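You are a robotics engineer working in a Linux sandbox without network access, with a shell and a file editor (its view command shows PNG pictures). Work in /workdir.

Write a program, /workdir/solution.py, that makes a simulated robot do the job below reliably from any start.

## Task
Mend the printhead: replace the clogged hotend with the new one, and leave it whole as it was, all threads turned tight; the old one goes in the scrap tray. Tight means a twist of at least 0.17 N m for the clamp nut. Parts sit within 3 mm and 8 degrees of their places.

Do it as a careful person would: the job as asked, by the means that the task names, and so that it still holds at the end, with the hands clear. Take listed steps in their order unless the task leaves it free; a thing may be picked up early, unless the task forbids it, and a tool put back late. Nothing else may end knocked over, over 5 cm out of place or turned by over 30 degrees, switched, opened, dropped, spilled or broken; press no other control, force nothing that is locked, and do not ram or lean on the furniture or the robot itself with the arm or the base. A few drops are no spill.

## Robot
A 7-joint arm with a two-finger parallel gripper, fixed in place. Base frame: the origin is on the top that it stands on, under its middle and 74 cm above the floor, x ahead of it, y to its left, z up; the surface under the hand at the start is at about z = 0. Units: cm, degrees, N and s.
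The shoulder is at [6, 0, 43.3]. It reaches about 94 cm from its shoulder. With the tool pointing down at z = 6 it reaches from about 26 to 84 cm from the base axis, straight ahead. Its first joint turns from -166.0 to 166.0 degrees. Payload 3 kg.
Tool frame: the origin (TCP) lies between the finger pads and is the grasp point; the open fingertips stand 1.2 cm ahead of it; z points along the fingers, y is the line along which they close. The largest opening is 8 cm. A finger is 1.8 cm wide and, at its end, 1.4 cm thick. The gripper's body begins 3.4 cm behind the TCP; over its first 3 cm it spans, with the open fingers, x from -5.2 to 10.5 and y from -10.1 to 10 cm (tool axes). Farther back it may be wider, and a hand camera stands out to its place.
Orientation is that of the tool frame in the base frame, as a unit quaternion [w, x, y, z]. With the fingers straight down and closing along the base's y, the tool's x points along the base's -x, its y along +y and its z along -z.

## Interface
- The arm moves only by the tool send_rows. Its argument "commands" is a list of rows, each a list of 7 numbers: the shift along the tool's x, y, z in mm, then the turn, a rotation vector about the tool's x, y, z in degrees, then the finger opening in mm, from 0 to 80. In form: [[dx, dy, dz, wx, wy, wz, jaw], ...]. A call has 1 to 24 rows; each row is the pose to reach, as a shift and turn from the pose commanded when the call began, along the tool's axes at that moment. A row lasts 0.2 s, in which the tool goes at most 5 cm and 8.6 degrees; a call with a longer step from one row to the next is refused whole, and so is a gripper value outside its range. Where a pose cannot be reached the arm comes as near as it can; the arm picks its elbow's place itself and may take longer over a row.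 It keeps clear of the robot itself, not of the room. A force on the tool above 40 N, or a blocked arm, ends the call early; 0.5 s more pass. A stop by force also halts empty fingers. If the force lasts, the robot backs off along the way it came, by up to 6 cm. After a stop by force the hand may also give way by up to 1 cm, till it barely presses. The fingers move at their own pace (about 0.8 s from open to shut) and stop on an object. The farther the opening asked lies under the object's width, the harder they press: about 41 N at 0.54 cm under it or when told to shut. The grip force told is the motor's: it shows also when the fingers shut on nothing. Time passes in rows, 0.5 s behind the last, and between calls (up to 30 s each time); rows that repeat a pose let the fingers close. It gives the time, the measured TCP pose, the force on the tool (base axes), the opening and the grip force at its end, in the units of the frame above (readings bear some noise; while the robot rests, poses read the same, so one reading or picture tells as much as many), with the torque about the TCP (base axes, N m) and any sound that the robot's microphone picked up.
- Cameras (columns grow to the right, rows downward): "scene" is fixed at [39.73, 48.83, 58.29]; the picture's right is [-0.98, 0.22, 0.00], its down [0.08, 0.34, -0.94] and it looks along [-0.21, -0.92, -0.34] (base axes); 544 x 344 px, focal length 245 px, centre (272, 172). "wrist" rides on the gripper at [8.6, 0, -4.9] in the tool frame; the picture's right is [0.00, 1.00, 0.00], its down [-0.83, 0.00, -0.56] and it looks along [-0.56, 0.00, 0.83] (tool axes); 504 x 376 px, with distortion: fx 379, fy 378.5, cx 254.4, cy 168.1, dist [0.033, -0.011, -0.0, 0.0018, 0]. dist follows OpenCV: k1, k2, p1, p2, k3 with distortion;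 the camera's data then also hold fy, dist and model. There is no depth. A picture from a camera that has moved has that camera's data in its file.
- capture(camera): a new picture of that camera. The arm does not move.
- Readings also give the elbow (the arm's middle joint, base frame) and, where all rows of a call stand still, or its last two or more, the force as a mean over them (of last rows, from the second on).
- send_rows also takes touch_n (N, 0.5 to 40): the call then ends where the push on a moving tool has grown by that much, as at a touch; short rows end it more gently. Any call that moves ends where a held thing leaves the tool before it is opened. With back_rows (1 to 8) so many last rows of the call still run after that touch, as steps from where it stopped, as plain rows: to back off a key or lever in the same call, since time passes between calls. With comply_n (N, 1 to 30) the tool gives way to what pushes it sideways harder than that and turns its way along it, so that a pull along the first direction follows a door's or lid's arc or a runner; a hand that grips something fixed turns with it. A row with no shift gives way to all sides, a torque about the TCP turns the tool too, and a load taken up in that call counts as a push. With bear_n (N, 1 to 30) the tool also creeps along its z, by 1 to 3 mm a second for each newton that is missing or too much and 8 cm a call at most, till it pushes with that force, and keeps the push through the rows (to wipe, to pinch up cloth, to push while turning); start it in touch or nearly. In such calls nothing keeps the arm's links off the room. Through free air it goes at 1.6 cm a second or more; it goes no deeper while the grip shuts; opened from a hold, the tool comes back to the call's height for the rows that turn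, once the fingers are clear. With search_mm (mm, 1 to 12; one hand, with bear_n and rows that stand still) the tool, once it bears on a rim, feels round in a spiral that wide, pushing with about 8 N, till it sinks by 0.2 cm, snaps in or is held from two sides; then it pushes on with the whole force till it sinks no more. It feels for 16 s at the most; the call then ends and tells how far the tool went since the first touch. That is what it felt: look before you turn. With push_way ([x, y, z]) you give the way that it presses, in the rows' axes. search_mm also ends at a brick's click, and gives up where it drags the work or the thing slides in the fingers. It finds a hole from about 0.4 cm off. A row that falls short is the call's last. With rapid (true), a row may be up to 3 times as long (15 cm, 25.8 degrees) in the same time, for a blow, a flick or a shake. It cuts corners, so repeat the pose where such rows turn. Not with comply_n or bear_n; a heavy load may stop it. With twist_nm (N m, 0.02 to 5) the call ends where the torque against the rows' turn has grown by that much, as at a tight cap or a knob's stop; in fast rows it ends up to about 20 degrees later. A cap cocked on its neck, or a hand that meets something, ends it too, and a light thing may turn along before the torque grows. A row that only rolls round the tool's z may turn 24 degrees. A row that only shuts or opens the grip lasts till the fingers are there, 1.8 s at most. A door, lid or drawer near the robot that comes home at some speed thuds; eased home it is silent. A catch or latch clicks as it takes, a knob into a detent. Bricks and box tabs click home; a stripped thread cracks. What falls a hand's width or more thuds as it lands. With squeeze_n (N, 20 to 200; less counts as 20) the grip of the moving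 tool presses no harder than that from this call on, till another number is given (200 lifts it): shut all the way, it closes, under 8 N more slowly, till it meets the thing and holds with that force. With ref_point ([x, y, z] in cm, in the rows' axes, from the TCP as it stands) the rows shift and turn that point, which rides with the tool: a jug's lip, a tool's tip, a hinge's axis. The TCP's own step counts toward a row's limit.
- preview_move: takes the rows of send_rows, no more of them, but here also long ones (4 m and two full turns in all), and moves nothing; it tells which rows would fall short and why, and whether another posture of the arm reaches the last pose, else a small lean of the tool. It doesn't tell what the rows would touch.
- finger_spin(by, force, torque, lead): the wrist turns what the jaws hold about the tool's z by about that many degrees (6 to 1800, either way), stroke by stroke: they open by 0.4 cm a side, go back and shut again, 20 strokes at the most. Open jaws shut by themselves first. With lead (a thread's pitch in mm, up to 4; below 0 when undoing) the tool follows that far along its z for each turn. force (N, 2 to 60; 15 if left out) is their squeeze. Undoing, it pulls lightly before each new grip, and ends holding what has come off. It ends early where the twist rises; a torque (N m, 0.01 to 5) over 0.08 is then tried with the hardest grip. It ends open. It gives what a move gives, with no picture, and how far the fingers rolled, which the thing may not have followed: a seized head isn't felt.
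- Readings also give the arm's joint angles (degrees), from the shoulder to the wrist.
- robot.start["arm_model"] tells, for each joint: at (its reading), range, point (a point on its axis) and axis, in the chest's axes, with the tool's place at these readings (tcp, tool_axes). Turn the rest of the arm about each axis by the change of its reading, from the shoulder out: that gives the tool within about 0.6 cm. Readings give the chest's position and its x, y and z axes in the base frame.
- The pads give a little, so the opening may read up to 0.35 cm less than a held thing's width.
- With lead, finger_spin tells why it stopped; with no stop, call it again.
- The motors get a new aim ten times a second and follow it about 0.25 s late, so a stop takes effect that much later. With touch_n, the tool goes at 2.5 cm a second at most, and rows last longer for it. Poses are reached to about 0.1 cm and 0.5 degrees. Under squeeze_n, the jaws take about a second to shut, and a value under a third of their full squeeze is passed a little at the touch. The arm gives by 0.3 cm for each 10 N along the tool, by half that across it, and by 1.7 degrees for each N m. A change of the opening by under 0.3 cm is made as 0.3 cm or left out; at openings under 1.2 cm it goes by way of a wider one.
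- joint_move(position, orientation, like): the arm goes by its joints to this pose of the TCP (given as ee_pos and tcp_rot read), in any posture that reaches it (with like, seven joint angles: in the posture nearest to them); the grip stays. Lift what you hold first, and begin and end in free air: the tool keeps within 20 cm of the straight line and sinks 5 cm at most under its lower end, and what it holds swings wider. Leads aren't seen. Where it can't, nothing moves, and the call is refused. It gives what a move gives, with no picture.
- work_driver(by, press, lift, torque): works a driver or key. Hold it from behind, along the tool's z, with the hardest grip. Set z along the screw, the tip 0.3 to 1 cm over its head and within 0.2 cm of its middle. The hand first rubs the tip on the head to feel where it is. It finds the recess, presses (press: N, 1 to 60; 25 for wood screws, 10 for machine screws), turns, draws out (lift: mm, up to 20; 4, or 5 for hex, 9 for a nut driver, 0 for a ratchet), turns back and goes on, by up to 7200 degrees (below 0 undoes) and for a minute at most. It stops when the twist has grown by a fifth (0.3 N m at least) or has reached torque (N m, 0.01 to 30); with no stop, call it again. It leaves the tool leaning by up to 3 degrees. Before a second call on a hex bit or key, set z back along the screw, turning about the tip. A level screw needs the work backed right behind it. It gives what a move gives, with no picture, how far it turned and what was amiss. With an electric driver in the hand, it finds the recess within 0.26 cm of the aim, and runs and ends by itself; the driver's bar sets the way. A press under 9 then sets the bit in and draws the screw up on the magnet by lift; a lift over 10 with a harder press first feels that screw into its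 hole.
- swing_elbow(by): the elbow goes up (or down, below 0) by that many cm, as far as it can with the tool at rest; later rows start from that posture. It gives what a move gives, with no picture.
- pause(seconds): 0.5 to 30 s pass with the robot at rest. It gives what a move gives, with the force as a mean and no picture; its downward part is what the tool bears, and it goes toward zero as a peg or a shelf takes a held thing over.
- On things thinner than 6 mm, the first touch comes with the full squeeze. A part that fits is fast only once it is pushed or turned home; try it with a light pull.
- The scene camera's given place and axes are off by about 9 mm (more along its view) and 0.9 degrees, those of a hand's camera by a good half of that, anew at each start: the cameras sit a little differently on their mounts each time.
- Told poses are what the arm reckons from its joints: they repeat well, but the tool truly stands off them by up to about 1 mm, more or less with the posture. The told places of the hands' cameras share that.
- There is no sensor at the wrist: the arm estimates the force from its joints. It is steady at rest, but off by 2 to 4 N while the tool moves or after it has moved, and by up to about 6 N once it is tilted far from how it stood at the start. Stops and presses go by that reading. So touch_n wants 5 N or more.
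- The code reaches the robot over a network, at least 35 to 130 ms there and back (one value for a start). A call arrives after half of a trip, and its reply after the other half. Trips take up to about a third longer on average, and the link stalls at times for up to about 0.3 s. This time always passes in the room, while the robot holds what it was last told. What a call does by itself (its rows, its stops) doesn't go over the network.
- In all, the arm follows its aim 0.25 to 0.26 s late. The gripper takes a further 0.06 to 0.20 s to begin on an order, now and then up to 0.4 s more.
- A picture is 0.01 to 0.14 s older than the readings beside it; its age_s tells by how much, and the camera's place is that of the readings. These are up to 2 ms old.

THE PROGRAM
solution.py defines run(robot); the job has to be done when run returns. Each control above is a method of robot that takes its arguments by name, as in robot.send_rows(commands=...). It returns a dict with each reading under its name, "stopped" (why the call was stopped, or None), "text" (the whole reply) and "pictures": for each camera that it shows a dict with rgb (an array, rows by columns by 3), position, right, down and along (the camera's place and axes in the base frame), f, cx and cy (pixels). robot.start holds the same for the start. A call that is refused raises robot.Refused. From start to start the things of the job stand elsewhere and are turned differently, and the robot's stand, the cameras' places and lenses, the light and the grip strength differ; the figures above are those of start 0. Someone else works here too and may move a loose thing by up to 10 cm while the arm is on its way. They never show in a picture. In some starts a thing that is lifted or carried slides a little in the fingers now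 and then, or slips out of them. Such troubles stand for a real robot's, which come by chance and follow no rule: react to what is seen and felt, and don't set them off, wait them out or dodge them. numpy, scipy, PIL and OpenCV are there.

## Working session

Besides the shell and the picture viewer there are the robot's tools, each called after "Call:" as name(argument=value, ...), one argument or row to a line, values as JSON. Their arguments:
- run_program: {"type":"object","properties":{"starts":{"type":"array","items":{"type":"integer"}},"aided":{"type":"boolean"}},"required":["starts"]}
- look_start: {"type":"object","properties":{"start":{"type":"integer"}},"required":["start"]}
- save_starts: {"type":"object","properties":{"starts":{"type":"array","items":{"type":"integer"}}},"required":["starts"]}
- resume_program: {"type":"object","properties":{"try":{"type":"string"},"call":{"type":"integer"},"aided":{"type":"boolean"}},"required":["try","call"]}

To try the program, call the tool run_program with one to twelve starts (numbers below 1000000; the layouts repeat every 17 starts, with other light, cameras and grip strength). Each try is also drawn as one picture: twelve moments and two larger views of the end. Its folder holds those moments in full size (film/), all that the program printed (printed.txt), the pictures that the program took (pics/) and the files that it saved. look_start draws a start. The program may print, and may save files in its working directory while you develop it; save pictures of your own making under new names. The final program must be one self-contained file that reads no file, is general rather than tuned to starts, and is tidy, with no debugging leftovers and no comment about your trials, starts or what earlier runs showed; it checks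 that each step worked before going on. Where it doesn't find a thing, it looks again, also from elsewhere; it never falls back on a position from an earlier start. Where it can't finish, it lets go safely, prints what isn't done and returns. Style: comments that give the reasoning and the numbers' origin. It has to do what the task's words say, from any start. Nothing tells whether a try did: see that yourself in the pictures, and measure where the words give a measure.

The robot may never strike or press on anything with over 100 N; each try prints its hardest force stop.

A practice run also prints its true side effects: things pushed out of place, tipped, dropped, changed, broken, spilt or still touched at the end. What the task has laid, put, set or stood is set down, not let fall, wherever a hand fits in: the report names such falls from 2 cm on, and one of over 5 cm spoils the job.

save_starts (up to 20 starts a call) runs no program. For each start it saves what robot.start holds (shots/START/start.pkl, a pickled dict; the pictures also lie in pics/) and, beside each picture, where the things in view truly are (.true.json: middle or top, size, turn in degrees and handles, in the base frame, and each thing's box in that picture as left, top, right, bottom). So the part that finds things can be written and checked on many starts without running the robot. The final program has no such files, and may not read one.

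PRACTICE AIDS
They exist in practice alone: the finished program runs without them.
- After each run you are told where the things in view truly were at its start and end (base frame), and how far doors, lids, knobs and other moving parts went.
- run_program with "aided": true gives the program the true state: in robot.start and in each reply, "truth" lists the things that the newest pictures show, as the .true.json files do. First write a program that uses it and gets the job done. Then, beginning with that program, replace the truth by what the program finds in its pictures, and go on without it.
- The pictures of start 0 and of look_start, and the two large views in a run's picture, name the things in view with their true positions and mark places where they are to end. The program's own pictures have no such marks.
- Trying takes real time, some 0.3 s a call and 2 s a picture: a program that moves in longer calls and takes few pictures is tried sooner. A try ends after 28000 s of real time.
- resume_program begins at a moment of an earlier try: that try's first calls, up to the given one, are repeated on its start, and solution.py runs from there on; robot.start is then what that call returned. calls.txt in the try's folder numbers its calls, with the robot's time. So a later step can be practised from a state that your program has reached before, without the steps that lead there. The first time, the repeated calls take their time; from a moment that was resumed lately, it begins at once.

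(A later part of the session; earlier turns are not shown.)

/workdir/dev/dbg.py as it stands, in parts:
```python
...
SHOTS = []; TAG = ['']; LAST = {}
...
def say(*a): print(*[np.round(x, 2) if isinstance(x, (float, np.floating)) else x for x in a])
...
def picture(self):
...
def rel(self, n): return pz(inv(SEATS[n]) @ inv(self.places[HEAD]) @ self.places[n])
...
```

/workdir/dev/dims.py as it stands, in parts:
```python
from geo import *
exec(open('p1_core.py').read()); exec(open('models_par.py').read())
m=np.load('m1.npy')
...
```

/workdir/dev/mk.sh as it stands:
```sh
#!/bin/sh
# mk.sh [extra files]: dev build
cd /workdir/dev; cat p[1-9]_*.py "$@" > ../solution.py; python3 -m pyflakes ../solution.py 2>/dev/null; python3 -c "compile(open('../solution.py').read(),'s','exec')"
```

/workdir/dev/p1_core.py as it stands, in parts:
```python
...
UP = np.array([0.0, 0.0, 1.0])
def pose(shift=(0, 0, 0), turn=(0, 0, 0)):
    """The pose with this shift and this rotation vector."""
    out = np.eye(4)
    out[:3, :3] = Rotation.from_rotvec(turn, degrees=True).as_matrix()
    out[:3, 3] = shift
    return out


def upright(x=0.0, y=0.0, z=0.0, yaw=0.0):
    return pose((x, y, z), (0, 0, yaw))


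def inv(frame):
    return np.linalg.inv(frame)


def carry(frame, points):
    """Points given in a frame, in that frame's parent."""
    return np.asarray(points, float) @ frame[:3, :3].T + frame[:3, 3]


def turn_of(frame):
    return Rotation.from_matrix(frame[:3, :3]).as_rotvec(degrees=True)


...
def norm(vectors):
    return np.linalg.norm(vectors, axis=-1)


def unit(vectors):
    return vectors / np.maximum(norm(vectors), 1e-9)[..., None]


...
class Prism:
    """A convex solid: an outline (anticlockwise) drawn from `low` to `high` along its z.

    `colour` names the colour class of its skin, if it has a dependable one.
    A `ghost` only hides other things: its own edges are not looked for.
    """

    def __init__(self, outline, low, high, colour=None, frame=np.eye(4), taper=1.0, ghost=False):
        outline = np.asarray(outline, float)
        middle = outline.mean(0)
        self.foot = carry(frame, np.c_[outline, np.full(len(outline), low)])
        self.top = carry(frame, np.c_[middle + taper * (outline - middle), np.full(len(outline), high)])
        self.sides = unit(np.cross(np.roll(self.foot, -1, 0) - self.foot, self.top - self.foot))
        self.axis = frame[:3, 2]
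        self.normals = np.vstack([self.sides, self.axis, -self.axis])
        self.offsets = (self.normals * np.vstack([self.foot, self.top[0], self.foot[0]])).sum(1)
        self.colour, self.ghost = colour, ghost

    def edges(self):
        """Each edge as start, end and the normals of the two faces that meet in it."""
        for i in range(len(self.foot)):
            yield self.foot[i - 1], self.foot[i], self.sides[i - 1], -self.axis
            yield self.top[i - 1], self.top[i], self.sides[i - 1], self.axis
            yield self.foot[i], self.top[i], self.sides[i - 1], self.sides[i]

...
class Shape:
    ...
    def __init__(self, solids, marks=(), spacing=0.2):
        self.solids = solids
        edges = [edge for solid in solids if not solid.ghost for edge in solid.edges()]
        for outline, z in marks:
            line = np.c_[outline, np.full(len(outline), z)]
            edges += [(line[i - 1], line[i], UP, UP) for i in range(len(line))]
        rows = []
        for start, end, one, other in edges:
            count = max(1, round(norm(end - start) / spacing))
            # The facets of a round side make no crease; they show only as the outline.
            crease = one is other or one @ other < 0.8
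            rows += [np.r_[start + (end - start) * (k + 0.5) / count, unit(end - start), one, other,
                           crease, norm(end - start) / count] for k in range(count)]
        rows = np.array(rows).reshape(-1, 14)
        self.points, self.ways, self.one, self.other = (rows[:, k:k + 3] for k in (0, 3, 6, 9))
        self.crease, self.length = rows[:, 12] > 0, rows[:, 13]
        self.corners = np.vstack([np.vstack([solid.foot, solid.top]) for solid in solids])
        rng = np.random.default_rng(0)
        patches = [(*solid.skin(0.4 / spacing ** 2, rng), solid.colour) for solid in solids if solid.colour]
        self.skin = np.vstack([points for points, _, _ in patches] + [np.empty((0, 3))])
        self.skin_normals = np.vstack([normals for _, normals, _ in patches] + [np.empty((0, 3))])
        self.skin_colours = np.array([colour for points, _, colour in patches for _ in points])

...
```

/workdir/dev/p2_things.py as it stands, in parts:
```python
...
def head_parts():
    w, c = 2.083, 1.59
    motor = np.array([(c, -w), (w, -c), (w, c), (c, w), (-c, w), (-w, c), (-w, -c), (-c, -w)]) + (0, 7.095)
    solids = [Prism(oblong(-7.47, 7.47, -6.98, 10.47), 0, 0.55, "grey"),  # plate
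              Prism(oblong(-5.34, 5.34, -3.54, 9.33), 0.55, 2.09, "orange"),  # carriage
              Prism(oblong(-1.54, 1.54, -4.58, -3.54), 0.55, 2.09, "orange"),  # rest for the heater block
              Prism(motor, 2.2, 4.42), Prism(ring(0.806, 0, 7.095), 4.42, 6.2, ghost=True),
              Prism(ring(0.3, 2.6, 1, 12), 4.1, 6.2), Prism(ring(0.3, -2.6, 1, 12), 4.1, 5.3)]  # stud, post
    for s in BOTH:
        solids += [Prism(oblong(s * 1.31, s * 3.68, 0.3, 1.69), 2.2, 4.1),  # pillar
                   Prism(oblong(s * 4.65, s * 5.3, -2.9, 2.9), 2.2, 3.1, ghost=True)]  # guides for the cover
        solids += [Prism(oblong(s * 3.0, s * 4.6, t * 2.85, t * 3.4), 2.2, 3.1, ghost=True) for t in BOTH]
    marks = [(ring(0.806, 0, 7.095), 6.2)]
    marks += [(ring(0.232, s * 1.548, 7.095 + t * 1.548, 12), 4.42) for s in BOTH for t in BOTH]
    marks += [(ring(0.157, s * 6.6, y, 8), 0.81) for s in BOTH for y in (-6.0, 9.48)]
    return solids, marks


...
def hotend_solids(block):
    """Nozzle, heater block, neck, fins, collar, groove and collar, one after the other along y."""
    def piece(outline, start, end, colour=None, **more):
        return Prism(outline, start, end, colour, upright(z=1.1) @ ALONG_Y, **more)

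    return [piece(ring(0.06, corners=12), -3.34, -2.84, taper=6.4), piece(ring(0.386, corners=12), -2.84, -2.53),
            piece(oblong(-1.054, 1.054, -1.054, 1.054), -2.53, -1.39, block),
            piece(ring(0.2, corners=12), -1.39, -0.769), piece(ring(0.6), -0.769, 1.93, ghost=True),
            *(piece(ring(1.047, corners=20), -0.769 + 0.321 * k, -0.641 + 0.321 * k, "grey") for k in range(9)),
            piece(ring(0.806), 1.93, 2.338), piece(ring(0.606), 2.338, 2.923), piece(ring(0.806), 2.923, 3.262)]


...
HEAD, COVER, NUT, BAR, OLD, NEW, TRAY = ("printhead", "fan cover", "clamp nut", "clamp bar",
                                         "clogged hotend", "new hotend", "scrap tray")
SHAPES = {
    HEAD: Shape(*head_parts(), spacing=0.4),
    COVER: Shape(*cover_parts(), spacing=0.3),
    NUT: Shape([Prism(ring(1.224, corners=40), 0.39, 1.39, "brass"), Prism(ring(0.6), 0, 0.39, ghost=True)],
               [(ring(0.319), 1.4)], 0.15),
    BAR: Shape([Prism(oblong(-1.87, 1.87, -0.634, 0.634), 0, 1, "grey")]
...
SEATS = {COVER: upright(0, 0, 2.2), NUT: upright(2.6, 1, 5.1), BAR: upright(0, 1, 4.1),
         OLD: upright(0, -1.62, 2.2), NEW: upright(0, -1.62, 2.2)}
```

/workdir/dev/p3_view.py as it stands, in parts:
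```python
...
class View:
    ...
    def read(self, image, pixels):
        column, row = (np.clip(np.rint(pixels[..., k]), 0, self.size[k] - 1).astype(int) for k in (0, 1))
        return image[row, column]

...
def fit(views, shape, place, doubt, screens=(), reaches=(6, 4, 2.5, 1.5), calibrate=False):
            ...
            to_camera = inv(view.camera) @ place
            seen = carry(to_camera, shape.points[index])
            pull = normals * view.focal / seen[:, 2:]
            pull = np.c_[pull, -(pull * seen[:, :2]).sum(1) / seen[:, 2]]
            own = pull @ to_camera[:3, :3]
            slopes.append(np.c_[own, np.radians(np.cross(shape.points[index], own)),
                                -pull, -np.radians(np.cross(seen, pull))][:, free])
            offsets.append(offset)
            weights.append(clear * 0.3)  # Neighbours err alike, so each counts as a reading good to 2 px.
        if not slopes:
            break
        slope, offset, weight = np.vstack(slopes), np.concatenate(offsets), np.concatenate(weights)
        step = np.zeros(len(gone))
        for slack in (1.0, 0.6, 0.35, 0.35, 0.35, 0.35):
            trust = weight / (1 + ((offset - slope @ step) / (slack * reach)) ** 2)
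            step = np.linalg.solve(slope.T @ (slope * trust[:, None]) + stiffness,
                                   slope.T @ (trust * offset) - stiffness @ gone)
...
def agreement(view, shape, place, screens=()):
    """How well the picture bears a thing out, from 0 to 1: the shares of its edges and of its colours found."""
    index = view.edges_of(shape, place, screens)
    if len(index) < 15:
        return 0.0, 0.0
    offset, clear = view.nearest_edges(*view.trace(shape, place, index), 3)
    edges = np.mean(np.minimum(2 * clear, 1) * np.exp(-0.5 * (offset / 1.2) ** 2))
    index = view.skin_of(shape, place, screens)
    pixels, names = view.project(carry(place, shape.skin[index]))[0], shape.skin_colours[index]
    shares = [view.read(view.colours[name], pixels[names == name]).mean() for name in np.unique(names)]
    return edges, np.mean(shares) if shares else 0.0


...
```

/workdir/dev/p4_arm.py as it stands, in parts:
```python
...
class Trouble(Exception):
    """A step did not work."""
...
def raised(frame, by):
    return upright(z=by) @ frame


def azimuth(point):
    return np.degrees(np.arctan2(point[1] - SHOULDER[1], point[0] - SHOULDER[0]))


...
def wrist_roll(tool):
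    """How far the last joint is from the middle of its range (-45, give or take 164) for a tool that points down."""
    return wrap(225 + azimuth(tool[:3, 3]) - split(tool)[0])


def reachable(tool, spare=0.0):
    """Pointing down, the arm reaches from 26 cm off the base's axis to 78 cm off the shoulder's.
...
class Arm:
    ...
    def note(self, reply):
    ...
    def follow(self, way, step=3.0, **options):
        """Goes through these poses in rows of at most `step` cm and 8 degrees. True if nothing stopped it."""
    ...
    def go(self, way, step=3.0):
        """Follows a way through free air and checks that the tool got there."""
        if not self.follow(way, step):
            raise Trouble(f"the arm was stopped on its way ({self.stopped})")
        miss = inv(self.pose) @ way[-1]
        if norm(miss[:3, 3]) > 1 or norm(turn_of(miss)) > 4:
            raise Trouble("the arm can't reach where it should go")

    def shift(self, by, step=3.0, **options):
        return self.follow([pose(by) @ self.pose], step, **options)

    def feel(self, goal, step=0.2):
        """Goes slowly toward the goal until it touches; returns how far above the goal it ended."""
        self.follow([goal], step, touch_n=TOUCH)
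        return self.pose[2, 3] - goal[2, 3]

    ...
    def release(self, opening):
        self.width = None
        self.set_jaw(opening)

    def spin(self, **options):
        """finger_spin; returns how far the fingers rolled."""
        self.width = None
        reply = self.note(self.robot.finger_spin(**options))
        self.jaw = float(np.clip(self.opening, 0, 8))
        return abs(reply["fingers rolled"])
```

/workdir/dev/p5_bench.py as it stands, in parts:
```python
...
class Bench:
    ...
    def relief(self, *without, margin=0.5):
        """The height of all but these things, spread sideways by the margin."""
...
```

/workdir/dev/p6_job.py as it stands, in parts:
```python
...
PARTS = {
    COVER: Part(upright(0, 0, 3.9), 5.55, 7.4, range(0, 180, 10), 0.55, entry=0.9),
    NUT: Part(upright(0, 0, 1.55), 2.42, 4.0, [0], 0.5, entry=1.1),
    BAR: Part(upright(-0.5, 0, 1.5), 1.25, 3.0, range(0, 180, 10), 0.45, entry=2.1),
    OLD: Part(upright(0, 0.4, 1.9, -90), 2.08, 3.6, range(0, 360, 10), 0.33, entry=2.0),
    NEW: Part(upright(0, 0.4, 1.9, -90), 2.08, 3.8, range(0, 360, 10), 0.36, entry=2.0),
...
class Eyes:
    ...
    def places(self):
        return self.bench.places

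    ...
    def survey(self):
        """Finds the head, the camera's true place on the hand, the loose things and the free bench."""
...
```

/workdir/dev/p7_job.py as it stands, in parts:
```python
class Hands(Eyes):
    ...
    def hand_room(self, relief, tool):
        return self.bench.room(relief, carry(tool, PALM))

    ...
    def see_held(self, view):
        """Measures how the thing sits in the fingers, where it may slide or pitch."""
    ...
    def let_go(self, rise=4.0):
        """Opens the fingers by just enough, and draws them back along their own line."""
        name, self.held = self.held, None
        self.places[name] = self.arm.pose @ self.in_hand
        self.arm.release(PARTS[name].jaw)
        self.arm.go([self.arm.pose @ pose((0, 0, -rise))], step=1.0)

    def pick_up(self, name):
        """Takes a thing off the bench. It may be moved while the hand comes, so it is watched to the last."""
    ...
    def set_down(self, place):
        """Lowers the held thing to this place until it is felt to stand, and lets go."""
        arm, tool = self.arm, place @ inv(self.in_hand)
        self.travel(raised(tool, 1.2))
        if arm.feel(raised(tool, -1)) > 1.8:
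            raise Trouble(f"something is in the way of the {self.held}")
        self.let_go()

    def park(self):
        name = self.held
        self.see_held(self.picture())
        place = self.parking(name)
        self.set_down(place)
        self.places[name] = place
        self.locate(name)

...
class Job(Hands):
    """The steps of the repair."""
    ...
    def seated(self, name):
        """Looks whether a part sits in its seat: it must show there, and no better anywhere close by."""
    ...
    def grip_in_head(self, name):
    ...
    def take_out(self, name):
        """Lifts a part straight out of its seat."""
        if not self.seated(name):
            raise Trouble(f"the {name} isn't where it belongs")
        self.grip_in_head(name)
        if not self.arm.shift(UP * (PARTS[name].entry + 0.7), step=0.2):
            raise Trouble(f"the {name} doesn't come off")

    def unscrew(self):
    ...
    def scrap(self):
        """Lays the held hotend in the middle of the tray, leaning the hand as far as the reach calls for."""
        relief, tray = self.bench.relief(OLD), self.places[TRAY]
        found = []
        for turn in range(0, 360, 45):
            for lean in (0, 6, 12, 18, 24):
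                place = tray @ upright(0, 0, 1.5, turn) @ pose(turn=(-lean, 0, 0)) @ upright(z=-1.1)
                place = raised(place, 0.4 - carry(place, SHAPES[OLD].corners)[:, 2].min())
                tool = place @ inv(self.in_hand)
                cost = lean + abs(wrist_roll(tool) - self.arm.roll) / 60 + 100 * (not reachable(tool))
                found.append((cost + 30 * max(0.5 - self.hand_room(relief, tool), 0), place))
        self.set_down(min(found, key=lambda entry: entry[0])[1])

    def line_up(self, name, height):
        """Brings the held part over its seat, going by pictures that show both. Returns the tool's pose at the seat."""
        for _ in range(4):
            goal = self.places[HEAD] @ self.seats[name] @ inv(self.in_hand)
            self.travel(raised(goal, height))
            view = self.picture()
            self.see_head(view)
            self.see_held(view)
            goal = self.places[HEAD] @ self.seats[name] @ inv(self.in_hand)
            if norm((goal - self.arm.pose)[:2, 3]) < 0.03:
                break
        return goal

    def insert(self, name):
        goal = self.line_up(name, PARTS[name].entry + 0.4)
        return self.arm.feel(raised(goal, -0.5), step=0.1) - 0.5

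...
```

View /workdir/runs/014_start20/film.png

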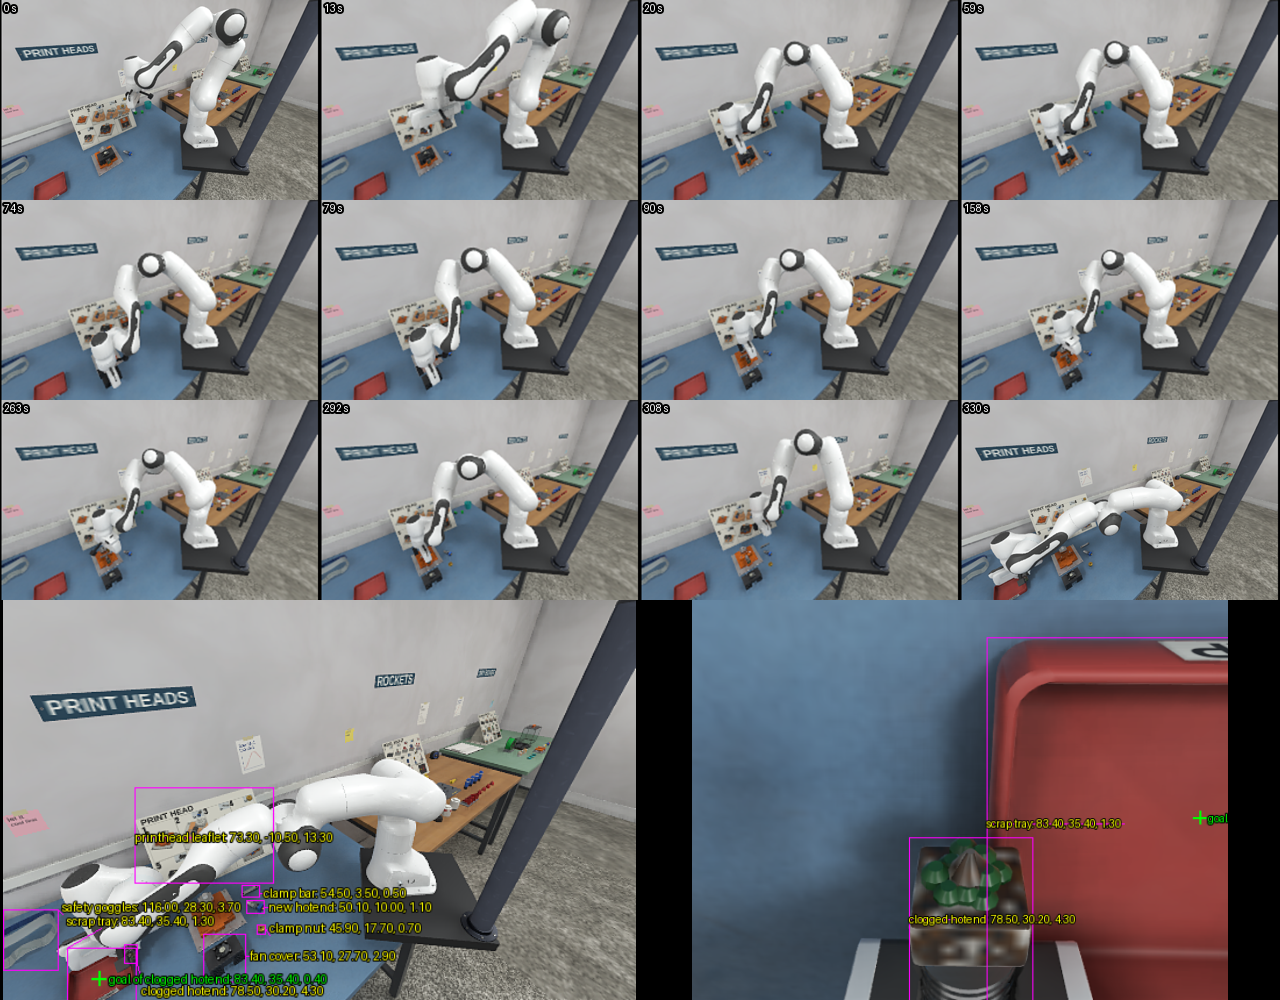

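```bash
cd /workdir/dev; python3 - <<'E'
def sub(f,*pairs):
    s=open(f).read()
    for a,b in pairs:
        assert a in s,(f,a); s=s.replace(a,b)
    open(f,'w').write(s)
sub('p1_core.py',
('''    A `ghost` only hides other things: its own edges are not looked for.
''','''    `weight` tells how much its edges count; with 0 it only hides other things.
'''),("taper=1.0, ghost=False","taper=1.0, weight=1.0"),("self.colour, self.ghost = colour, ghost","self.colour, self.weight = colour, weight"),
("edges = [edge for solid in solids if not solid.ghost for edge in solid.edges()]","edges = [(*edge, solid.weight) for solid in solids if solid.weight for edge in solid.edges()]"),
("line[i], UP, UP) for","line[i], UP, UP, 1.0) for"),("for start, end, one, other in edges:","for start, end, one, other, weight in edges:"),
('''            rows += [np.r_[start + (end - start) * (k + 0.5) / count, unit(end - start), one, other,
                           crease, norm(end - start) / count] for k in range(count)]''','''            rows += [np.r_[start + (end - start) * (k + 0.5) / count, unit(end - start), one, other, crease, weight]
                     for k in range(count)]'''),("self.crease, self.length =","self.crease, self.weights ="))
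s=open('p2_things.py').read().replace('ghost=True','weight=0').replace('''0.321 * k, "grey") for k in range(9)),''','''0.321 * k, "grey", weight=0.2)
              for k in range(9)),''').replace('''one after the other along y."""''','''one after the other along y.

    The fins count for little: they blur into one from afar, and match one pitch off nearly as well.
    """''')
open('p2_things.py','w').write(s)
sub('p3_view.py',("weights.append(clear * 0.3)  # Neighbours err alike, so each counts as a reading good to 2 px.","weights.append(0.3 * clear * shape.weights[index])  # Neighbours err alike, so each is good to 2 px only."),
("edges = np.mean(np.minimum(2 * clear, 1) * np.exp(-0.5 * (offset / 1.2) ** 2))","edges = np.average(np.minimum(2 * clear, 1) * np.exp(-0.5 * (offset / 1.2) ** 2), weights=shape.weights[index])"))
s=open('p7_job.py').read()
a=s.index("        relief, tray = self.bench.relief(OLD)"); b=s.index("    def line_up")
s=s[:a]+'''        relief, middle = self.bench.relief(OLD), self.places[TRAY][:3, 3]
        outward, found = azimuth(middle), []
        for turn in range(0, 360, 45):
            for lean in range(0, 33, 4):
                # The nozzle points the camera's way and rises with it. The tray leaves 1.9 cm to spare at each end.
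                place = (upright(*middle, outward) @ upright(-min(lean / 8, 1.5), 0, 0, turn + 90)
                         @ pose(turn=(-lean, 0, 0)) @ upright(z=-1.1))
                place = raised(place, 0.4 - carry(place, SHAPES[OLD].corners)[:, 2].min())
                tool = place @ inv(self.in_hand)
                if reachable(tool) and self.hand_room(relief, tool) > 0.3:
                    found.append((lean + abs(wrist_roll(tool) - self.arm.roll) / 60, place))
        if not found:
            raise Trouble("the scrap tray is out of reach")
        self.set_down(min(found, key=lambda entry: entry[0])[1])

'''+s[b:]
open('p7_job.py','w').write(s)
E
cat > x1.py <<'E'


def trial(self, name, offs, bear):
    arm = self.arm
    for off in offs:
        goal = self.line_up(name, PARTS[name].entry + 0.4)
        g = pose(self.places[HEAD][:3, :3] @ (*off, 0)) @ goal
        arm.go([raised(g, PARTS[name].entry + 0.4)])
        high = arm.feel(raised(g, -0.5), step=0.1) - 0.5
        if high > (0.8 if name == NUT else 0.25):
            o = arm.note(self.robot.send_rows(commands=[[0, 0, 0, 0, 0, 0, 0]] * 4, bear_n=bear, search_mm=2))
            say('SEARCH', name, off, high, '->', (inv(self.places[HEAD][:3, :3]) @ (arm.pose - goal)[:3, 3]) * 10, turn_of(inv(goal) @ arm.pose), arm.force, arm.stopped[:150])
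        else: say('IN', name, off, high)
        self.see_held(self.picture())
        arm.shift(UP * (goal[2, 3] + PARTS[name].entry + 0.4 - arm.pose[2, 3]), step=0.3)

def mend(self):
    arm = self.arm
    self.survey()
    self.take_out(COVER); self.park(); self.unscrew(); self.park(); self.take_out(BAR); self.park(); self.take_out(OLD); self.scrap()
    O = [(0.06, 0), (-0.06, 0), (0, 0.06), (0, -0.06), (0.13, 0), (0, 0.13), (-0.1, -0.1)]
    for name in (NEW, BAR):
        self.pick_up(name); trial(self, name, O, 8)
        self.insert(name); self.let_go(); self.seated(name)
    self.pick_up(NUT); trial(self, NUT, O[4:], 6); self.insert(NUT)
    self.held = None; turned = 0; hold = self.places[HEAD] @ SEATS[NUT] @ PARTS[NUT].hold
    for _ in range(6):
        turned += arm.spin(by=1800, force=30, lead=1.0, torque=0.2)
        if arm.stopped: break
        arm.shift(hold[:3, 3] + UP * (0.05 + max(0, 0.6 - turned / 3600)) - arm.pose[:3, 3])
    arm.release(4.0); arm.shift(UP * 3); self.seated(NUT); self.grip_in_head(NUT)
    def nut():
        self.picture(); return [t['yaw'] for t in SHOTS[-1]['truth'] if t['name'] == NUT]
    say('twist', arm.moment, arm.opening, nut())
    for k in range(10):
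        arm.follow([arm.pose @ upright(yaw=3)]); say('twist', 3 * k + 3, arm.moment, arm.opening, nut())
    self.let_go(); say('free', arm.moment, nut())
    self.places[NUT] = self.places[HEAD] @ SEATS[NUT]
    self.pick_up(COVER); self.line_up(COVER, 5); trial(self, COVER, O, 6); self.insert(COVER)
    for k in range(12):
        arm.shift(-UP * 0.12); say('push', rel(self, COVER) if 0 else arm.pose[2, 3], arm.force, arm.heard)
        if arm.heard or arm.force[2] > 32: break
    for k in range(10):
        arm.shift(UP * 0.12); say('pull', arm.pose[2, 3], arm.force, arm.heard)
        if arm.heard or arm.force[2] < -6: break
    self.let_go(); self.seated(COVER)
Job.mend = mend
E
./mk.sh dbg.py x1.py
```

```text
(no output)
```

Call:
run_program(
  starts=[20,31,29],
  aided=true,
)

```text
start 20: the program ran to its end; ended at 74 s after 25 calls; force stops 0; side effects: none; picture: runs/015_start20/film.png
truly, at the start (base frame, cm): new hotend middle [50.1, 10.0, 1.1], turned -108.0 degrees; fan cover middle [61.5, 16.3, 5.1], turned -135.0 degrees; clogged hotend middle [60.3, 17.4, 3.3], turned -135.0 degrees; scrap tray top [83.4, 35.4, 0.4], turned -135.0 degrees; printhead leaflet middle [73.3, -10.5, 13.3], turned -137.0 degrees
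truly, at the end (base frame, cm): new hotend middle [50.1, 10.0, 1.1], turned -108.0 degrees; fan cover middle [61.5, 16.3, 5.2], turned -135.0 degrees; clogged hotend middle [60.3, 17.4, 3.3], turned -135.0 degrees; scrap tray top [83.4, 35.4, 0.4], turned -135.0 degrees; scrap tray middle [83.4, 35.4, 1.3], turned -135.0 degrees; printhead leaflet middle [73.3, -10.5, 13.3], turned -137.0 degrees
 FIND #6 c15 new hotend True [0.64, 0.5, 0.0] [12.5 -3.6  0.  27.4]
 FIND #6 c15 scrap tray True [0.43, 0.53, 0.52] [ -29.3    2.5    0.  -179.7]
survey [61.44 16.18] -134.9 new [12.5 -3.6  0.  27.4] tray [ -29.3    2.5    0.  -179.7] [0.65, 0.69, 0.71, 0.76, 0.8, 0.72, 0.75, 0.74, 0.43, 0.64, 0.51, 0.43, 0.43, 0.21, 0.0, 0.51, 0.43, 0.64, 0.44, 0.43, 0.43, 0.64, 0.5, 0.0, 0.18, 0.0, 0.15, 0.0, 0.43, 0.53, 0.52]
seated #7 c17 fan cover True [0.78, 0.84]
 feel take_out:covf c20 -0.01 [-0.1  0.3  0.5]  
 held #8 c22 fan cover [0.59, 0.67] hand [ 0.3  0.2 -0.1  0.  -0.3  0. ] seat [ 0.7  0.   0.  -0.1  0.   0.1]
  HEARD c23 pop [-0.3, 0.9, -2.0]
 held #9 c24 fan cover [0.63, 0.74] hand [ 0.4  0.2 -0.8 -0.  -0.8  0. ] seat [ 0.8 -0.4 16.5 -0.1  0.4  0.1]
  STOP c25 [60.1, 18.4, 11.02] [1.1, 1.1, -1.1] stopped in row 4: the held thing left the tool; the commanded pose is now the measured one
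); self.take_out(OLD); self.scrap()
                          ~~~~~~~~~^^
  File "solution.py", line 1165, in g
    r = f(self, *a, **k)
  File "solution.py", line 1005, in park
    self.set_down(place)
    ~~~~~~~~~~~~~^^^^^^^
  File "solution.py", line 996, in set_down
    self.travel(raised(tool, 1.2))
    ~~~~~~~~~~~^^^^^^^^^^^^^^^^^^^
  File "solution.py", line 886, in travel
    arm.go(way[:-1:2] + [way[-1], goal], step=2.5)
    ~~~~~~^^^^^^^^^^^^^^^^^^^^^^^^^^^^^^^^^^^^^^^^
  File "solution.py", line 585, in go
    if not self.follow(way, step):
           ~~~~~~~~~~~^^^^^^^^^^^
  File "solution.py", line 577, in follow
    self.note(self.robot.send_rows(commands=rows, **options))
    ~~~~~~~~~^^^^^^^^^^^^^^^^^^^^^^^^^^^^^^^^^^^^^^^^^^^^^^^^
  File "solution.py", line 548, in note
    raise Slipped("it slipped out of the fingers")
<run_path>.Slipped: it slipped out of the fingers

start 31: the program ran to its end; ended at 782 s after 322 calls; force stops 0; side effects: none; picture: runs/015_start31/film.png
truly, at the start (base frame, cm): new hotend middle [17.1, 42.3, 1.1], turned -56.0 degrees; fan cover middle [32.0, 50.0, 5.1], turned -90.0 degrees; clogged hotend middle [30.4, 50.0, 3.3], turned -90.0 degrees; scrap tray top [34.0, 79.0, 0.4], turned -90.0 degrees; printhead leaflet middle [60.8, 46.8, 13.3], turned -86.0 degrees
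truly, at the end (base frame, cm): new hotend middle [30.3, 49.9, 3.3], turned -89.0 degrees; clamp bar middle [33.1, 50.0, 4.6], turned -90.0 degrees; clamp nut middle [33.0, 47.4, 6.4], turned 75.0 degrees; fan cover middle [32.1, 34.1, 2.9], turned -90.0 degrees; clogged hotend middle [34.0, 77.9, 1.5], turned 161.0 degrees; scrap tray top [34.0, 79.0, 0.4], turned -90.0 degrees; printhead leaflet middle [60.8, 46.8, 13.3], turned -86.0 degrees; scrap tray middle [34.0, 79.0, 1.3], turned -90.0 degrees
:  
seated #100 c295 clamp bar True [0.75, 0.78]
 there #101 c297 clamp nut True [0.61] [ -2. -12.   0.  -0.]
 there #102 c299 clamp nut True [0.68] [ -2.  -12.1   0.    0.4]
 feel pick_up:nutc c301 -0.01 [ 1.5 -0.9  1.4]  
 held #103 c303 clamp nut [0.7, 0.72] hand [ 0.3 -0.1 -0.1  0.1  0.2 30. ] seat 
 held #104 c306 clamp nut [0.62, 0.64] hand [ 0.3 -0.1 -0.1  0.1  0.2 30. ] seat [ 0.   0.2 14.9 -0.  -0.2  0.1]
 feel  c308 1.17 [2.2 0.  0.8] stopped in row 11: 
IN clamp nut (0.13, 0) 0.67
 held #105 c309 clamp nut [0.54, 0.58] hand [ 0.4 -0.  -0.1  0.1  0.2 30. ] seat [ 0.6  0.3  6.7  0.1 -0.   0.2]
 held #106 c312 clamp nut [0.59, 0.62] hand [ 0.3  0.  -0.1  0.1  0.2 30. ] seat [ 0.6  0.3 14.8 -0.2  0.4  0.1]
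 held #107 c314 clamp nut [0.6, 0.63] hand [ 0.3  0.  -0.1  0.1  0.2 30. ] seat [-0.3  0.1 15.5  0.2  0.3  0.1]
 feel  c316 1.61 [ 2.1 -1.9  2. ] stopped in row 7:  
  STOP c317 [32.99, 47.42, 7.36] [3.2, -1.5, 2.1] stopped in row 4: it sank and bears again, or is held from two sides; the commanded pose i
SEARCH clamp nut (0, 0.13) 1.11 -> [1.06 0.18 7.2 ] [-0.23 -0.17  0.3 ] [ 3.2 -1.5  2.1] stopped in row 4: it sank and bears again, or is held from two sides; the commanded pose is now the measured one
 held #108 c318 clamp nut [0.52, 0.58] hand [ 0.5  0.1 -0.1  0.1  0.2 30. ] seat [ 1.2  0.1  7.2 -0.3  0.  -0.3]
 held #109 c321 clamp nut [0.19, 0.52] hand [ 0.5  0.2  4.9 -0.4  1.8 30. ] seat [ 2.4  0.6  7.5  0.1 -2.  -0.4]
  STOP c322 [32.85, 47.71, 9.61] [2.3, -1.1, 0.7] stopped in row 2: the held thing left the tool; the commanded pose is now the measured one
k_up(NUT); trial(self, NUT, O[4:], 6); self.insert(NUT)
                       ~~~~~^^^^^^^^^^^^^^^^^^^^^
  File "solution.py", line 1208, in trial
    goal = self.line_up(name, PARTS[name].entry + 0.4)
  File "solution.py", line 1165, in g
    r = f(self, *a, **k)
  File "solution.py", line 1102, in line_up
    self.travel(raised(goal, height))
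    ~~~~~~~~~~~^^^^^^^^^^^^^^^^^^^^^^
  File "solution.py", line 877, in travel
    arm.go([goal], step=1.5)
    ~~~~~~^^^^^^^^^^^^^^^^^^
  File "solution.py", line 585, in go
    if not self.follow(way, step):
           ~~~~~~~~~~~^^^^^^^^^^^
  File "solution.py", line 577, in follow
    self.note(self.robot.send_rows(commands=rows, **options))
    ~~~~~~~~~^^^^^^^^^^^^^^^^^^^^^^^^^^^^^^^^^^^^^^^^^^^^^^^^
  File "solution.py", line 548, in note
    raise Slipped("it slipped out of the fingers")
<run_path>.Slipped: it slipped out of the fingers

start 29: the program ran to its end; ended at 1086 s after 479 calls; force stops 0; side effects: none; picture: runs/015_start29/film.png
truly, at the start (base frame, cm): new hotend middle [3.2, -33.1, 1.1], turned 125.0 degrees; fan cover middle [9.2, -47.4, 5.1], turned 135.0 degrees; clogged hotend middle [10.4, -46.2, 3.3], turned 135.0 degrees; scrap tray top [28.3, -69.3, 0.4], turned 135.0 degrees; printhead leaflet middle [-1.8, -72.7, 13.3], turned 151.0 degrees; test cube middle [-43.1, -43.1, 1.3], turned 155.0 degrees
truly, at the end (base frame, cm): new hotend middle [10.4, -46.2, 3.3], turned 135.0 degrees; fan cover middle [9.2, -47.4, 5.1], turned 135.0 degrees; clogged hotend middle [28.1, -69.9, 1.5], turned 153.0 degrees; scrap tray top [28.3, -69.3, 0.4], turned 135.0 degrees; printhead leaflet middle [-1.8, -72.7, 13.3], turned 151.0 degrees; scrap tray middle [28.3, -69.3, 1.3], turned 135.0 degrees
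eld #151 c432 fan cover [0.23, 0.23] hand [ 0.3  0.3  0.2 -0.   0.3 -0. ] seat [-0.3 -0.3 13.   0.1 -0.1 -0.1]
 held #152 c434 fan cover [0.22, 0.23] hand [ 0.3  0.3  0.2 -0.   0.3 -0. ] seat [-0.3  0.7 12.8  0.2  0.4 -0.2]
 held #153 c436 fan cover [0.23, 0.23] hand [ 0.3  0.4  0.2 -0.   0.3 -0. ] seat [ 0.6 -0.5 13.  -0.4 -0.1 -0.1]
 feel  c438 1.09 [ 0.8 -1.5  0.3] stopped in row 11: 
  STOP c439 [9.19, -47.34, 6.26] [-0.6, -1.5, 1.2] stopped in row 4: it sank and bears again, or is held from two sides; the commanded pose i
SEARCH fan cover (0, 0.13) 0.59 -> [ 0.66 -0.63  1.4 ] [ 0.74 -0.05 -0.19] [-0.6 -1.5  1.2] stopped in row 4: it sank and bears again, or is held from two sides; the commanded pose is now the measured one
 held #154 c440 fan cover [0.22, 0.23] hand [ 0.4  0.3  0.2 -0.   0.3 -0. ] seat [ 0.7 -0.1  1.4  0.7  0.1  0.2]
 held #155 c443 fan cover [0.23, 0.23] hand [ 0.3  0.3  0.2 -0.   0.3 -0. ] seat [-0.2 -0.2 13.3 -0.1  0.2  0.2]
 feel  c445 1.02 [ 0.7 -0.6  1.3] stopped in row 11: 
  STOP c446 [9.2, -47.33, 6.27] [0.6, -0.8, 4.5] stopped in row 4: it sank and bears again, or is held from two sides; the commanded pose i
SEARCH fan cover (-0.1, -0.1) 0.52 -> [ 1.03 -0.94  1.5 ] [ 0.71 -0.41 -0.21] [ 0.6 -0.8  4.5] stopped in row 4: it sank and bears again, or is held from two sides; the commanded pose is now the measured one
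 held #156 c447 fan cover [0.22, 0.22] hand [ 0.4  0.3  0.2 -0.   0.3 -0. ] seat [ 0.8 -0.4  1.5  0.7  0.4  0.2]
 held #157 c450 fan cover [0.21, 0.22] hand [ 0.3  0.4  0.2 -0.   0.3 -0. ] seat [ 0.   0.1 12.4 -0.4  0.1 -0.1]
 held #158 c452 fan cover [0.22, 0.22] hand [ 0.3  0.4  0.2 -0.   0.3 -0. ] seat [-0.1 -0.7 13.2  0.2  0.1 -0.2]
 held #159 c454 fan cover [0.22, 0.23] hand [ 0.3  0.4  0.2 -0.   0.3 -0. ] seat [ 0.2  0.2 12.9  0.2 -0.4  0.3]
 feel insert:covf c455 1.02 [ 1.7 -0.2 -0.8] stopped in row 11: 
push 6.63 [1.8 1.2 2.5] 
push 6.58 [1.1 3.3 5.4] 
push 6.24 [2.1 0.3 1.9] 
push 6.23 [2.1 0.6 3.7] 
push 6.23 [2.2 1.5 6.6] 
push 6.22 [2.2 2.6 9.4] 
push 6.22 [ 2.2  3.6 11.9] 
push 6.21 [ 2.   4.4 14.7] 
push 6.21 [ 2.   5.7 17.4] 
push 6.2 [ 2.   6.5 19.5] 
  HEARD c466 snap [2.1, 8.5, 21.4]
push 6.11 [ 2.1  8.5 21.4] snap
pull 6.11 [ 2.2  8.5 21.7] 
pull 6.11 [ 0.7  7.5 18.7] 
pull 6.11 [ 0.8  5.6 13.3] 
pull 6.11 [ 0.9  4.6 10.3] 
pull 6.11 [1.  3.3 7.2] 
pull 6.11 [0.9 2.4 5. ] 
pull 6.11 [0.5 2.  2.6] 
pull 6.11 [-0.1  1.  -4. ] 
pull 6.11 [-0.7  0.6 -7. ] 
seated #160 c479 fan cover False [0.84, 0.93]
```

```bash
cd /workdir; for s in 29 31; do echo == $s; grep -E "^(SEARCH|IN |twist|free|seated| spin| feel insert| FIND)" runs/015_start$s/printed.txt | cut -c1-175; done; grep -E "held" runs/015_start29/printed.txt | sed -n '14,40p' | cut -c1-150
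```

```text
== 29
 FIND #6 c15 new hotend True [0.53, 0.65, 0.0] [ 14.5  -5.9   0.  -12.2]
 FIND #6 c15 scrap tray True [0.05, 0.23, 0.52] [-29.3   2.5   0.    0.5]
seated #7 c17 fan cover True [0.81, 0.87]
seated #11 c32 clamp nut True [0.57, 0.59]
 spin c38 910.0 6.84 3.81  
 spin c39 720.0 7.02 3.81  
 spin c40 540.0 7.58 2.4 it has come off its thread and is still held 
seated #15 c52 clamp bar True [0.78, 0.79]
seated #19 c67 clogged hotend True [0.51, 0.51]
SEARCH new hotend (0.06, 0) 1.09 -> [ 0.7  -0.62 -0.3 ] [-0.02 -0.11 -0.5 ] [ 0.  -0.3  1.9] stopped in row 4: it sank and bears again, or is held from two sides; the commande
SEARCH new hotend (-0.06, 0) 1.07 -> [-0.36 -0.77 -0.3 ] [0.11 0.19 0.28] [-0.3 -0.3  2.5] stopped in row 4: it sank and bears again, or is held from two sides; the commanded 
SEARCH new hotend (0, 0.06) 1.05 -> [ 0.33 -0.65 -0.3 ] [-0.1  -0.52 -0.54] [ 0.6 -1.6  1.8] stopped in row 4: it sank and bears again, or is held from two sides; the commande
SEARCH new hotend (0, -0.06) 1.5 -> [ 0.67 -2.17  3.17] [-0.   -0.74 -0.86] [ 0.1 -0.8  2.8] stopped in row 4: it sank and bears again, or is held from two sides; the commande
SEARCH new hotend (0.13, 0) 1.48 -> [ 1.1  -2.32  2.97] [-0.09 -0.27 -0.52] [ 0.5 -2.2  1.4] stopped in row 4: it sank and bears again, or is held from two sides; the commande
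SEARCH new hotend (0, 0.13) 1.4 -> [ 0.48 -2.87  2.67] [ 0.11 -0.44 -0.61] [-0.4 -0.6  2.5] stopped in row 4: it sank and bears again, or is held from two sides; the commanded
SEARCH new hotend (-0.1, -0.1) 1.54 -> [ 0.68 -3.45  3.57] [-0.66  0.24 -0.56] [-1.3 -0.9  1.6] stopped in row 4: it sank and bears again, or is held from two sides; the comma
 feel insert:hotn c173 1.91 [-0.8  0.   1.6] stopped in row 13: 
seated #56 c177 new hotend False [0.26, 0.48]
SEARCH clamp bar (0.06, 0) 1.03 -> [ 0.02 -0.49  0.6 ] [ 0.45  0.29 -0.36] [0.2 0.8 2.2] stopped in row 4: it sank and bears again, or is held from two sides; the commanded po
IN clamp bar (-0.06, 0) 0.04
IN clamp bar (0, 0.06) 0.07
IN clamp bar (0, -0.06) 0.05
SEARCH clamp bar (0.13, 0) 2.09 -> [-0.68 -0.05  0.2 ] [-0.66  0.01 -0.38] [ 0.7 -1.4  1.7] stopped in row 4: it sank and bears again, or is held from two sides; the commanded
SEARCH clamp bar (0, 0.13) 1.15 -> [ 0.27 -0.16  0.2 ] [-0.83  0.2  -0.47] [ 0.5 -1.2  1.9] stopped in row 4: it sank and bears again, or is held from two sides; the commanded
SEARCH clamp bar (-0.1, -0.1) 2.04 -> [-0.35 -0.27  0.2 ] [-0.96 -0.12 -2.26] [ 7.8 -0.9  7. ] 
 feel insert:barc c271 0.55 [ 0.3 -1.   0.2] stopped in row 4:  
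seated #91 c275 clamp bar True [0.78, 0.8]
 FIND #94 c281 clamp nut True [0.0, 0.0, 0.66] [ 9.9 -3.2  0.   0.2]
IN clamp nut (0.13, 0) 0.63
SEARCH clamp nut (0, 0.13) 1.09 -> [ 0.47 -0.59  6.7 ] [0.15 0.02 0.15] [ 0.3 -1.4  1.1] stopped in row 4: it sank and bears again, or is held from two sides; the commanded po
SEARCH clamp nut (-0.1, -0.1) 1.21 -> [ 0.75 -0.17  7.1 ] [ 0.23 -0.39 -0.2 ] [ 0.8 -1.4  0.5] stopped in row 4: it sank and bears again, or is held from two sides; the comman
 feel insert:nutc c321 1.63 [ 1.1 -0.5  0.9] stopped in row 7:  
 spin c322 1090.0 7.57 3.78  
 spin c324 900.0 6.74 3.81  
 spin c326 364.0 6.58 3.78 the twist at the wrist rose to the torque asked for 
seated #109 c330 clamp nut True [0.6, 0.64]
twist [ 0.17 -0.16  0.03] 2.37 [126.0]
twist 3 [ 0.1  -0.13  0.42] 2.37 [125.0]
twist 6 [-0.02  0.08  0.31] 2.4 [124.0]
twist 9 [ 0.04 -0.03  0.2 ] 2.4 [124.0]
twist 12 [ 0.   -0.04  0.13] 2.4 [124.0]
twist 15 [0.14 0.15 0.27] 2.4 [124.0]
twist 18 [0.05 0.13 0.13] 2.37 [124.0]
twist 21 [0.17 0.13 0.1 ] 2.37 [124.0]
twist 24 [0.19 0.05 0.05] 2.34 [124.0]
twist 27 [ 0.05 -0.07  0.18] 2.34 [124.0]
twist 30 [0.25 0.09 0.29] 2.34 [124.0]
free [ 0.09  0.08 -0.13] [124.0]
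SEARCH fan cover (0.06, 0) 0.47 -> [ 1.16 -0.76  1.5 ] [ 0.2  -0.45 -0.08] [ 1.7 -2.1 -0.1] stopped in row 4: it sank and bears again, or is held from two sides; the commanded
SEARCH fan cover (-0.06, 0) 0.5 -> [ 0.04 -0.16 -0.1 ] [0.02 0.   0.18] [-0.3 -2.5 -0.1] stopped in row 4: it sank and bears again, or is held from two sides; the commanded po
IN fan cover (0, 0.06) 0.1
IN fan cover (0, -0.06) 0.11
IN fan cover (0.13, 0) 0.14
SEARCH fan cover (0, 0.13) 0.59 -> [ 0.66 -0.63  1.4 ] [ 0.74 -0.05 -0.19] [-0.6 -1.5  1.2] stopped in row 4: it sank and bears again, or is held from two sides; the commanded
SEARCH fan cover (-0.1, -0.1) 0.52 -> [ 1.03 -0.94  1.5 ] [ 0.71 -0.41 -0.21] [ 0.6 -0.8  4.5] stopped in row 4: it sank and bears again, or is held from two sides; the comman
 feel insert:covf c455 1.02 [ 1.7 -0.2 -0.8] stopped in row 11: 
seated #160 c479 fan cover False [0.84, 0.93]
== 31
 FIND #6 c15 new hotend True [0.22, 0.34, 0.0] [  7.7 -14.9   0.   34.9]
 FIND #6 c15 scrap tray True [0.46, 0.32, 0.52] [ -29.3    2.5    0.  -179.8]
seated #7 c17 fan cover True [0.79, 0.84]
seated #11 c32 clamp nut True [0.51, 0.55]
 spin c38 920.0 6.91 3.82  
 spin c39 900.0 7.15 3.82  
 spin c40 360.0 7.68 2.41 it has come off its thread and is still held 
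seated #15 c52 clamp bar True [0.76, 0.79]
seated #19 c67 clogged hotend True [0.48, 0.49]
 FIND #23 c86 new hotend True [0.0, 0.0, 0.59] [  2.6 -12.3   0.   35.7]
IN new hotend (0.06, 0) -0.0
IN new hotend (-0.06, 0) 0.01
SEARCH new hotend (0, 0.06) 1.07 -> [ 0.69 -0.62  1.7 ] [-0.34 -0.81 -1.66] [2.6 0.3 1.5] stopped in row 4: it sank and bears again, or is held from two sides; the commanded p
SEARCH new hotend (0, -0.06) 0.99 -> [-0.02 -2.17  1.2 ] [-0.69  0.56  0.3 ] [ 0.3 -0.7  1.5] stopped in row 4: it sank and bears again, or is held from two sides; the command
SEARCH new hotend (0.13, 0) 0.95 -> [-0.07 -1.7   8.5 ] [ 0.12 -1.27  1.08] [ 5.2 -4.1  9. ] 
SEARCH new hotend (0, 0.13) 1.39 -> [-0.11 -0.06  9.1 ] [ 0.   -0.24  0.19] [0.3 0.5 1.7] stopped in row 4: it sank and bears again, or is held from two sides; the commanded p
SEARCH new hotend (-0.1, -0.1) 1.02 -> [ 0.11 -3.34  6.  ] [ 0.47 -0.81  2.72] [ 1.9 -1.4  3.1] stopped in row 4: it sank and bears again, or is held from two sides; the comma
 feel insert:hotn c183 1.37 [ 3.2 -0.1  2.6] stopped in row 19: 
seated #60 c187 new hotend False [0.27, 0.49]
SEARCH clamp bar (0.06, 0) 1.26 -> [-0.19  0.25  0.4 ] [-0.57  0.08  0.19] [ 2.9 -0.4  1.8] stopped in row 4: it sank and bears again, or is held from two sides; the commanded
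IN clamp bar (-0.06, 0) 0.03
IN clamp bar (0, 0.06) 0.05
SEARCH clamp bar (0, -0.06) 0.26 -> [-0.34  0.23  0.3 ] [-0.49 -0.    0.81] [ 0.9 -5.9 10.3] 
SEARCH clamp bar (0.13, 0) 2.04 -> [-0.04 -0.39  0.1 ] [-0.49 -0.16 -0.13] [ 7.2 -1.7  6.6] 
SEARCH clamp bar (0, 0.13) 2.02 -> [-0.75  0.22  0.2 ] [-0.89 -0.24 -0.25] [ 2.9 -0.9  0.8] stopped in row 4: it sank and bears again, or is held from two sides; the commanded
SEARCH clamp bar (-0.1, -0.1) 2.11 -> [ 0.23 -0.43  1.43] [-0.16 -0.27  0.06] [ 2.3 -1.1  2.7] stopped in row 4: it sank and bears again, or is held from two sides; the comman
 feel insert:barc c291 0.63 [ 1.  -0.2 -0.2] stopped in row 4:  
seated #100 c295 clamp bar True [0.75, 0.78]
IN clamp nut (0.13, 0) 0.67
SEARCH clamp nut (0, 0.13) 1.11 -> [1.06 0.18 7.2 ] [-0.23 -0.17  0.3 ] [ 3.2 -1.5  2.1] stopped in row 4: it sank and bears again, or is held from two sides; the commanded po
  STOP c98 [9.93, -46.55, 4.08] [0.0, -0.3, 1.9] stopped in row 4: it sank and bears again, or is held from two sides; the commanded pose i
SEARCH new hotend (0.06, 0) 1.09 -> [ 0.7  -0.62 -0.3 ] [-0.02 -0.11 -0.5 ] [ 0.  -0.3  1.9] stopped in row 4: it sank and bears again, or is held fro
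 held #28 c99 new hotend [0.38, 0.42] hand [-0.  -0.2  0.1  0.   0.1 -0. ] seat [ 0.7 -0.2 -0.3  0.1  0.   0.5]
 held #29 c102 new hotend [0.44, 0.45] hand [-0.1 -0.2  0.1  0.   0.1  0. ] seat [-0.3  0.4 24.8  0.1  0.  -0. ]
 held #30 c104 new hotend [0.44, 0.47] hand [-0.1 -0.2  0.1  0.   0.1  0. ] seat [-0.   0.4 23.3  0.1  0.  -0.1]
 held #31 c106 new hotend [0.43, 0.46] hand [-0.1 -0.2  0.1  0.   0.1  0. ] seat [-0.2 -0.7 24.3 -0.4  0.1 -0. ]
 held #32 c108 new hotend [0.44, 0.48] hand [-0.1 -0.2  0.1  0.   0.1  0. ] seat [-0.1  0.4 24.2  0.2 -0.  -0. ]
  STOP c111 [10.04, -46.58, 4.08] [-0.3, -0.3, 2.5] stopped in row 4: it sank and bears again, or is held from two sides; the commanded pose i
SEARCH new hotend (-0.06, 0) 1.07 -> [-0.36 -0.77 -0.3 ] [0.11 0.19 0.28] [-0.3 -0.3  2.5] stopped in row 4: it sank and bears again, or is held from 
 held #33 c112 new hotend [0.38, 0.42] hand [-0.  -0.1  0.1  0.   0.1  0. ] seat [-0.4 -0.8 -0.3 -0.2 -0.1 -0.3]
 held #34 c115 new hotend [0.42, 0.48] hand [-0.1 -0.2  0.1  0.   0.1  0. ] seat [ 0.6  0.3 23.7 -0.2  0.3  0. ]
 held #35 c117 new hotend [0.42, 0.46] hand [-0.  -0.2  0.1  0.   0.1  0. ] seat [-0.7  0.1 24.4 -0.2  0.3  0. ]
 held #36 c119 new hotend [0.41, 0.47] hand [-0.1 -0.2  0.1  0.   0.1  0. ] seat [ 0.1 -0.2 24.1  0.3 -0.4  0. ]
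  STOP c122 [10.01, -46.54, 4.08] [0.6, -1.6, 1.8] stopped in row 4: it sank and bears again, or is held from two sides; the commanded pose i
SEARCH new hotend (0, 0.06) 1.05 -> [ 0.33 -0.65 -0.3 ] [-0.1  -0.52 -0.54] [ 0.6 -1.6  1.8] stopped in row 4: it sank and bears again, or is held fro
 held #37 c123 new hotend [0.38, 0.42] hand [-0.5 -0.2  0.1  0.   0.1  0. ] seat [ 0.3 -0.1 -0.3  0.5  0.1  0.5]
 held #38 c126 new hotend [0.43, 0.51] hand [-0.5 -0.2  0.1  0.   0.1  0. ] seat [-0.6 -0.2 24.6  0.   0.2  0.1]
 held #39 c128 new hotend [0.44, 0.52] hand [ 1.9  0.  -3.  -0.  -3.2 -0. ] seat [-0.8 -1.5 27.5  3.4  0.2  0.1]
 held #40 c130 new hotend [0.5, 0.48] hand [ 2.   0.  -3.  -0.  -3.2 -0. ] seat [ 0.6 -0.1 23.1 -0.1 -0.4 -0.4]
 held #41 c132 new hotend [0.5, 0.52] hand [ 2.   0.1 -3.  -0.  -3.2 -0. ] seat [ 0.7 -0.  23.9 -0.1  0.1  0.1]
  STOP c135 [9.94, -46.51, 4.11] [0.1, -0.8, 2.8] stopped in row 4: it sank and bears again, or is held from two sides; the commanded pose i
SEARCH new hotend (0, -0.06) 1.5 -> [ 0.67 -2.17  3.17] [-0.   -0.74 -0.86] [ 0.1 -0.8  2.8] stopped in row 4: it sank and bears again, or is held fro
 held #42 c136 new hotend [0.44, 0.47] hand [ 2.  -0.  -3.  -0.  -3.2 -0. ] seat [ 0.8 -2.   3.1  0.7  0.1  0.9]
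 held #43 c139 new hotend [0.48, 0.49] hand [ 2.  -0.  -3.  -0.  -3.2 -0. ] seat [ 0.  -0.1 23.8  0.2  0.2 -0.1]
  STOP c142 [9.94, -46.5, 4.09] [0.5, -2.2, 1.4] stopped in row 4: it sank and bears again, or is held from two sides; the commanded pose i
SEARCH new hotend (0.13, 0) 1.48 -> [ 1.1  -2.32  2.97] [-0.09 -0.27 -0.52] [ 0.5 -2.2  1.4] stopped in row 4: it sank and bears again, or is held fro
 held #44 c143 new hotend [0.41, 0.45] hand [ 2.3 -0.  -3.  -0.  -3.2 -0. ] seat [ 1.1 -2.5  2.9  0.3  0.1  0.5]
```

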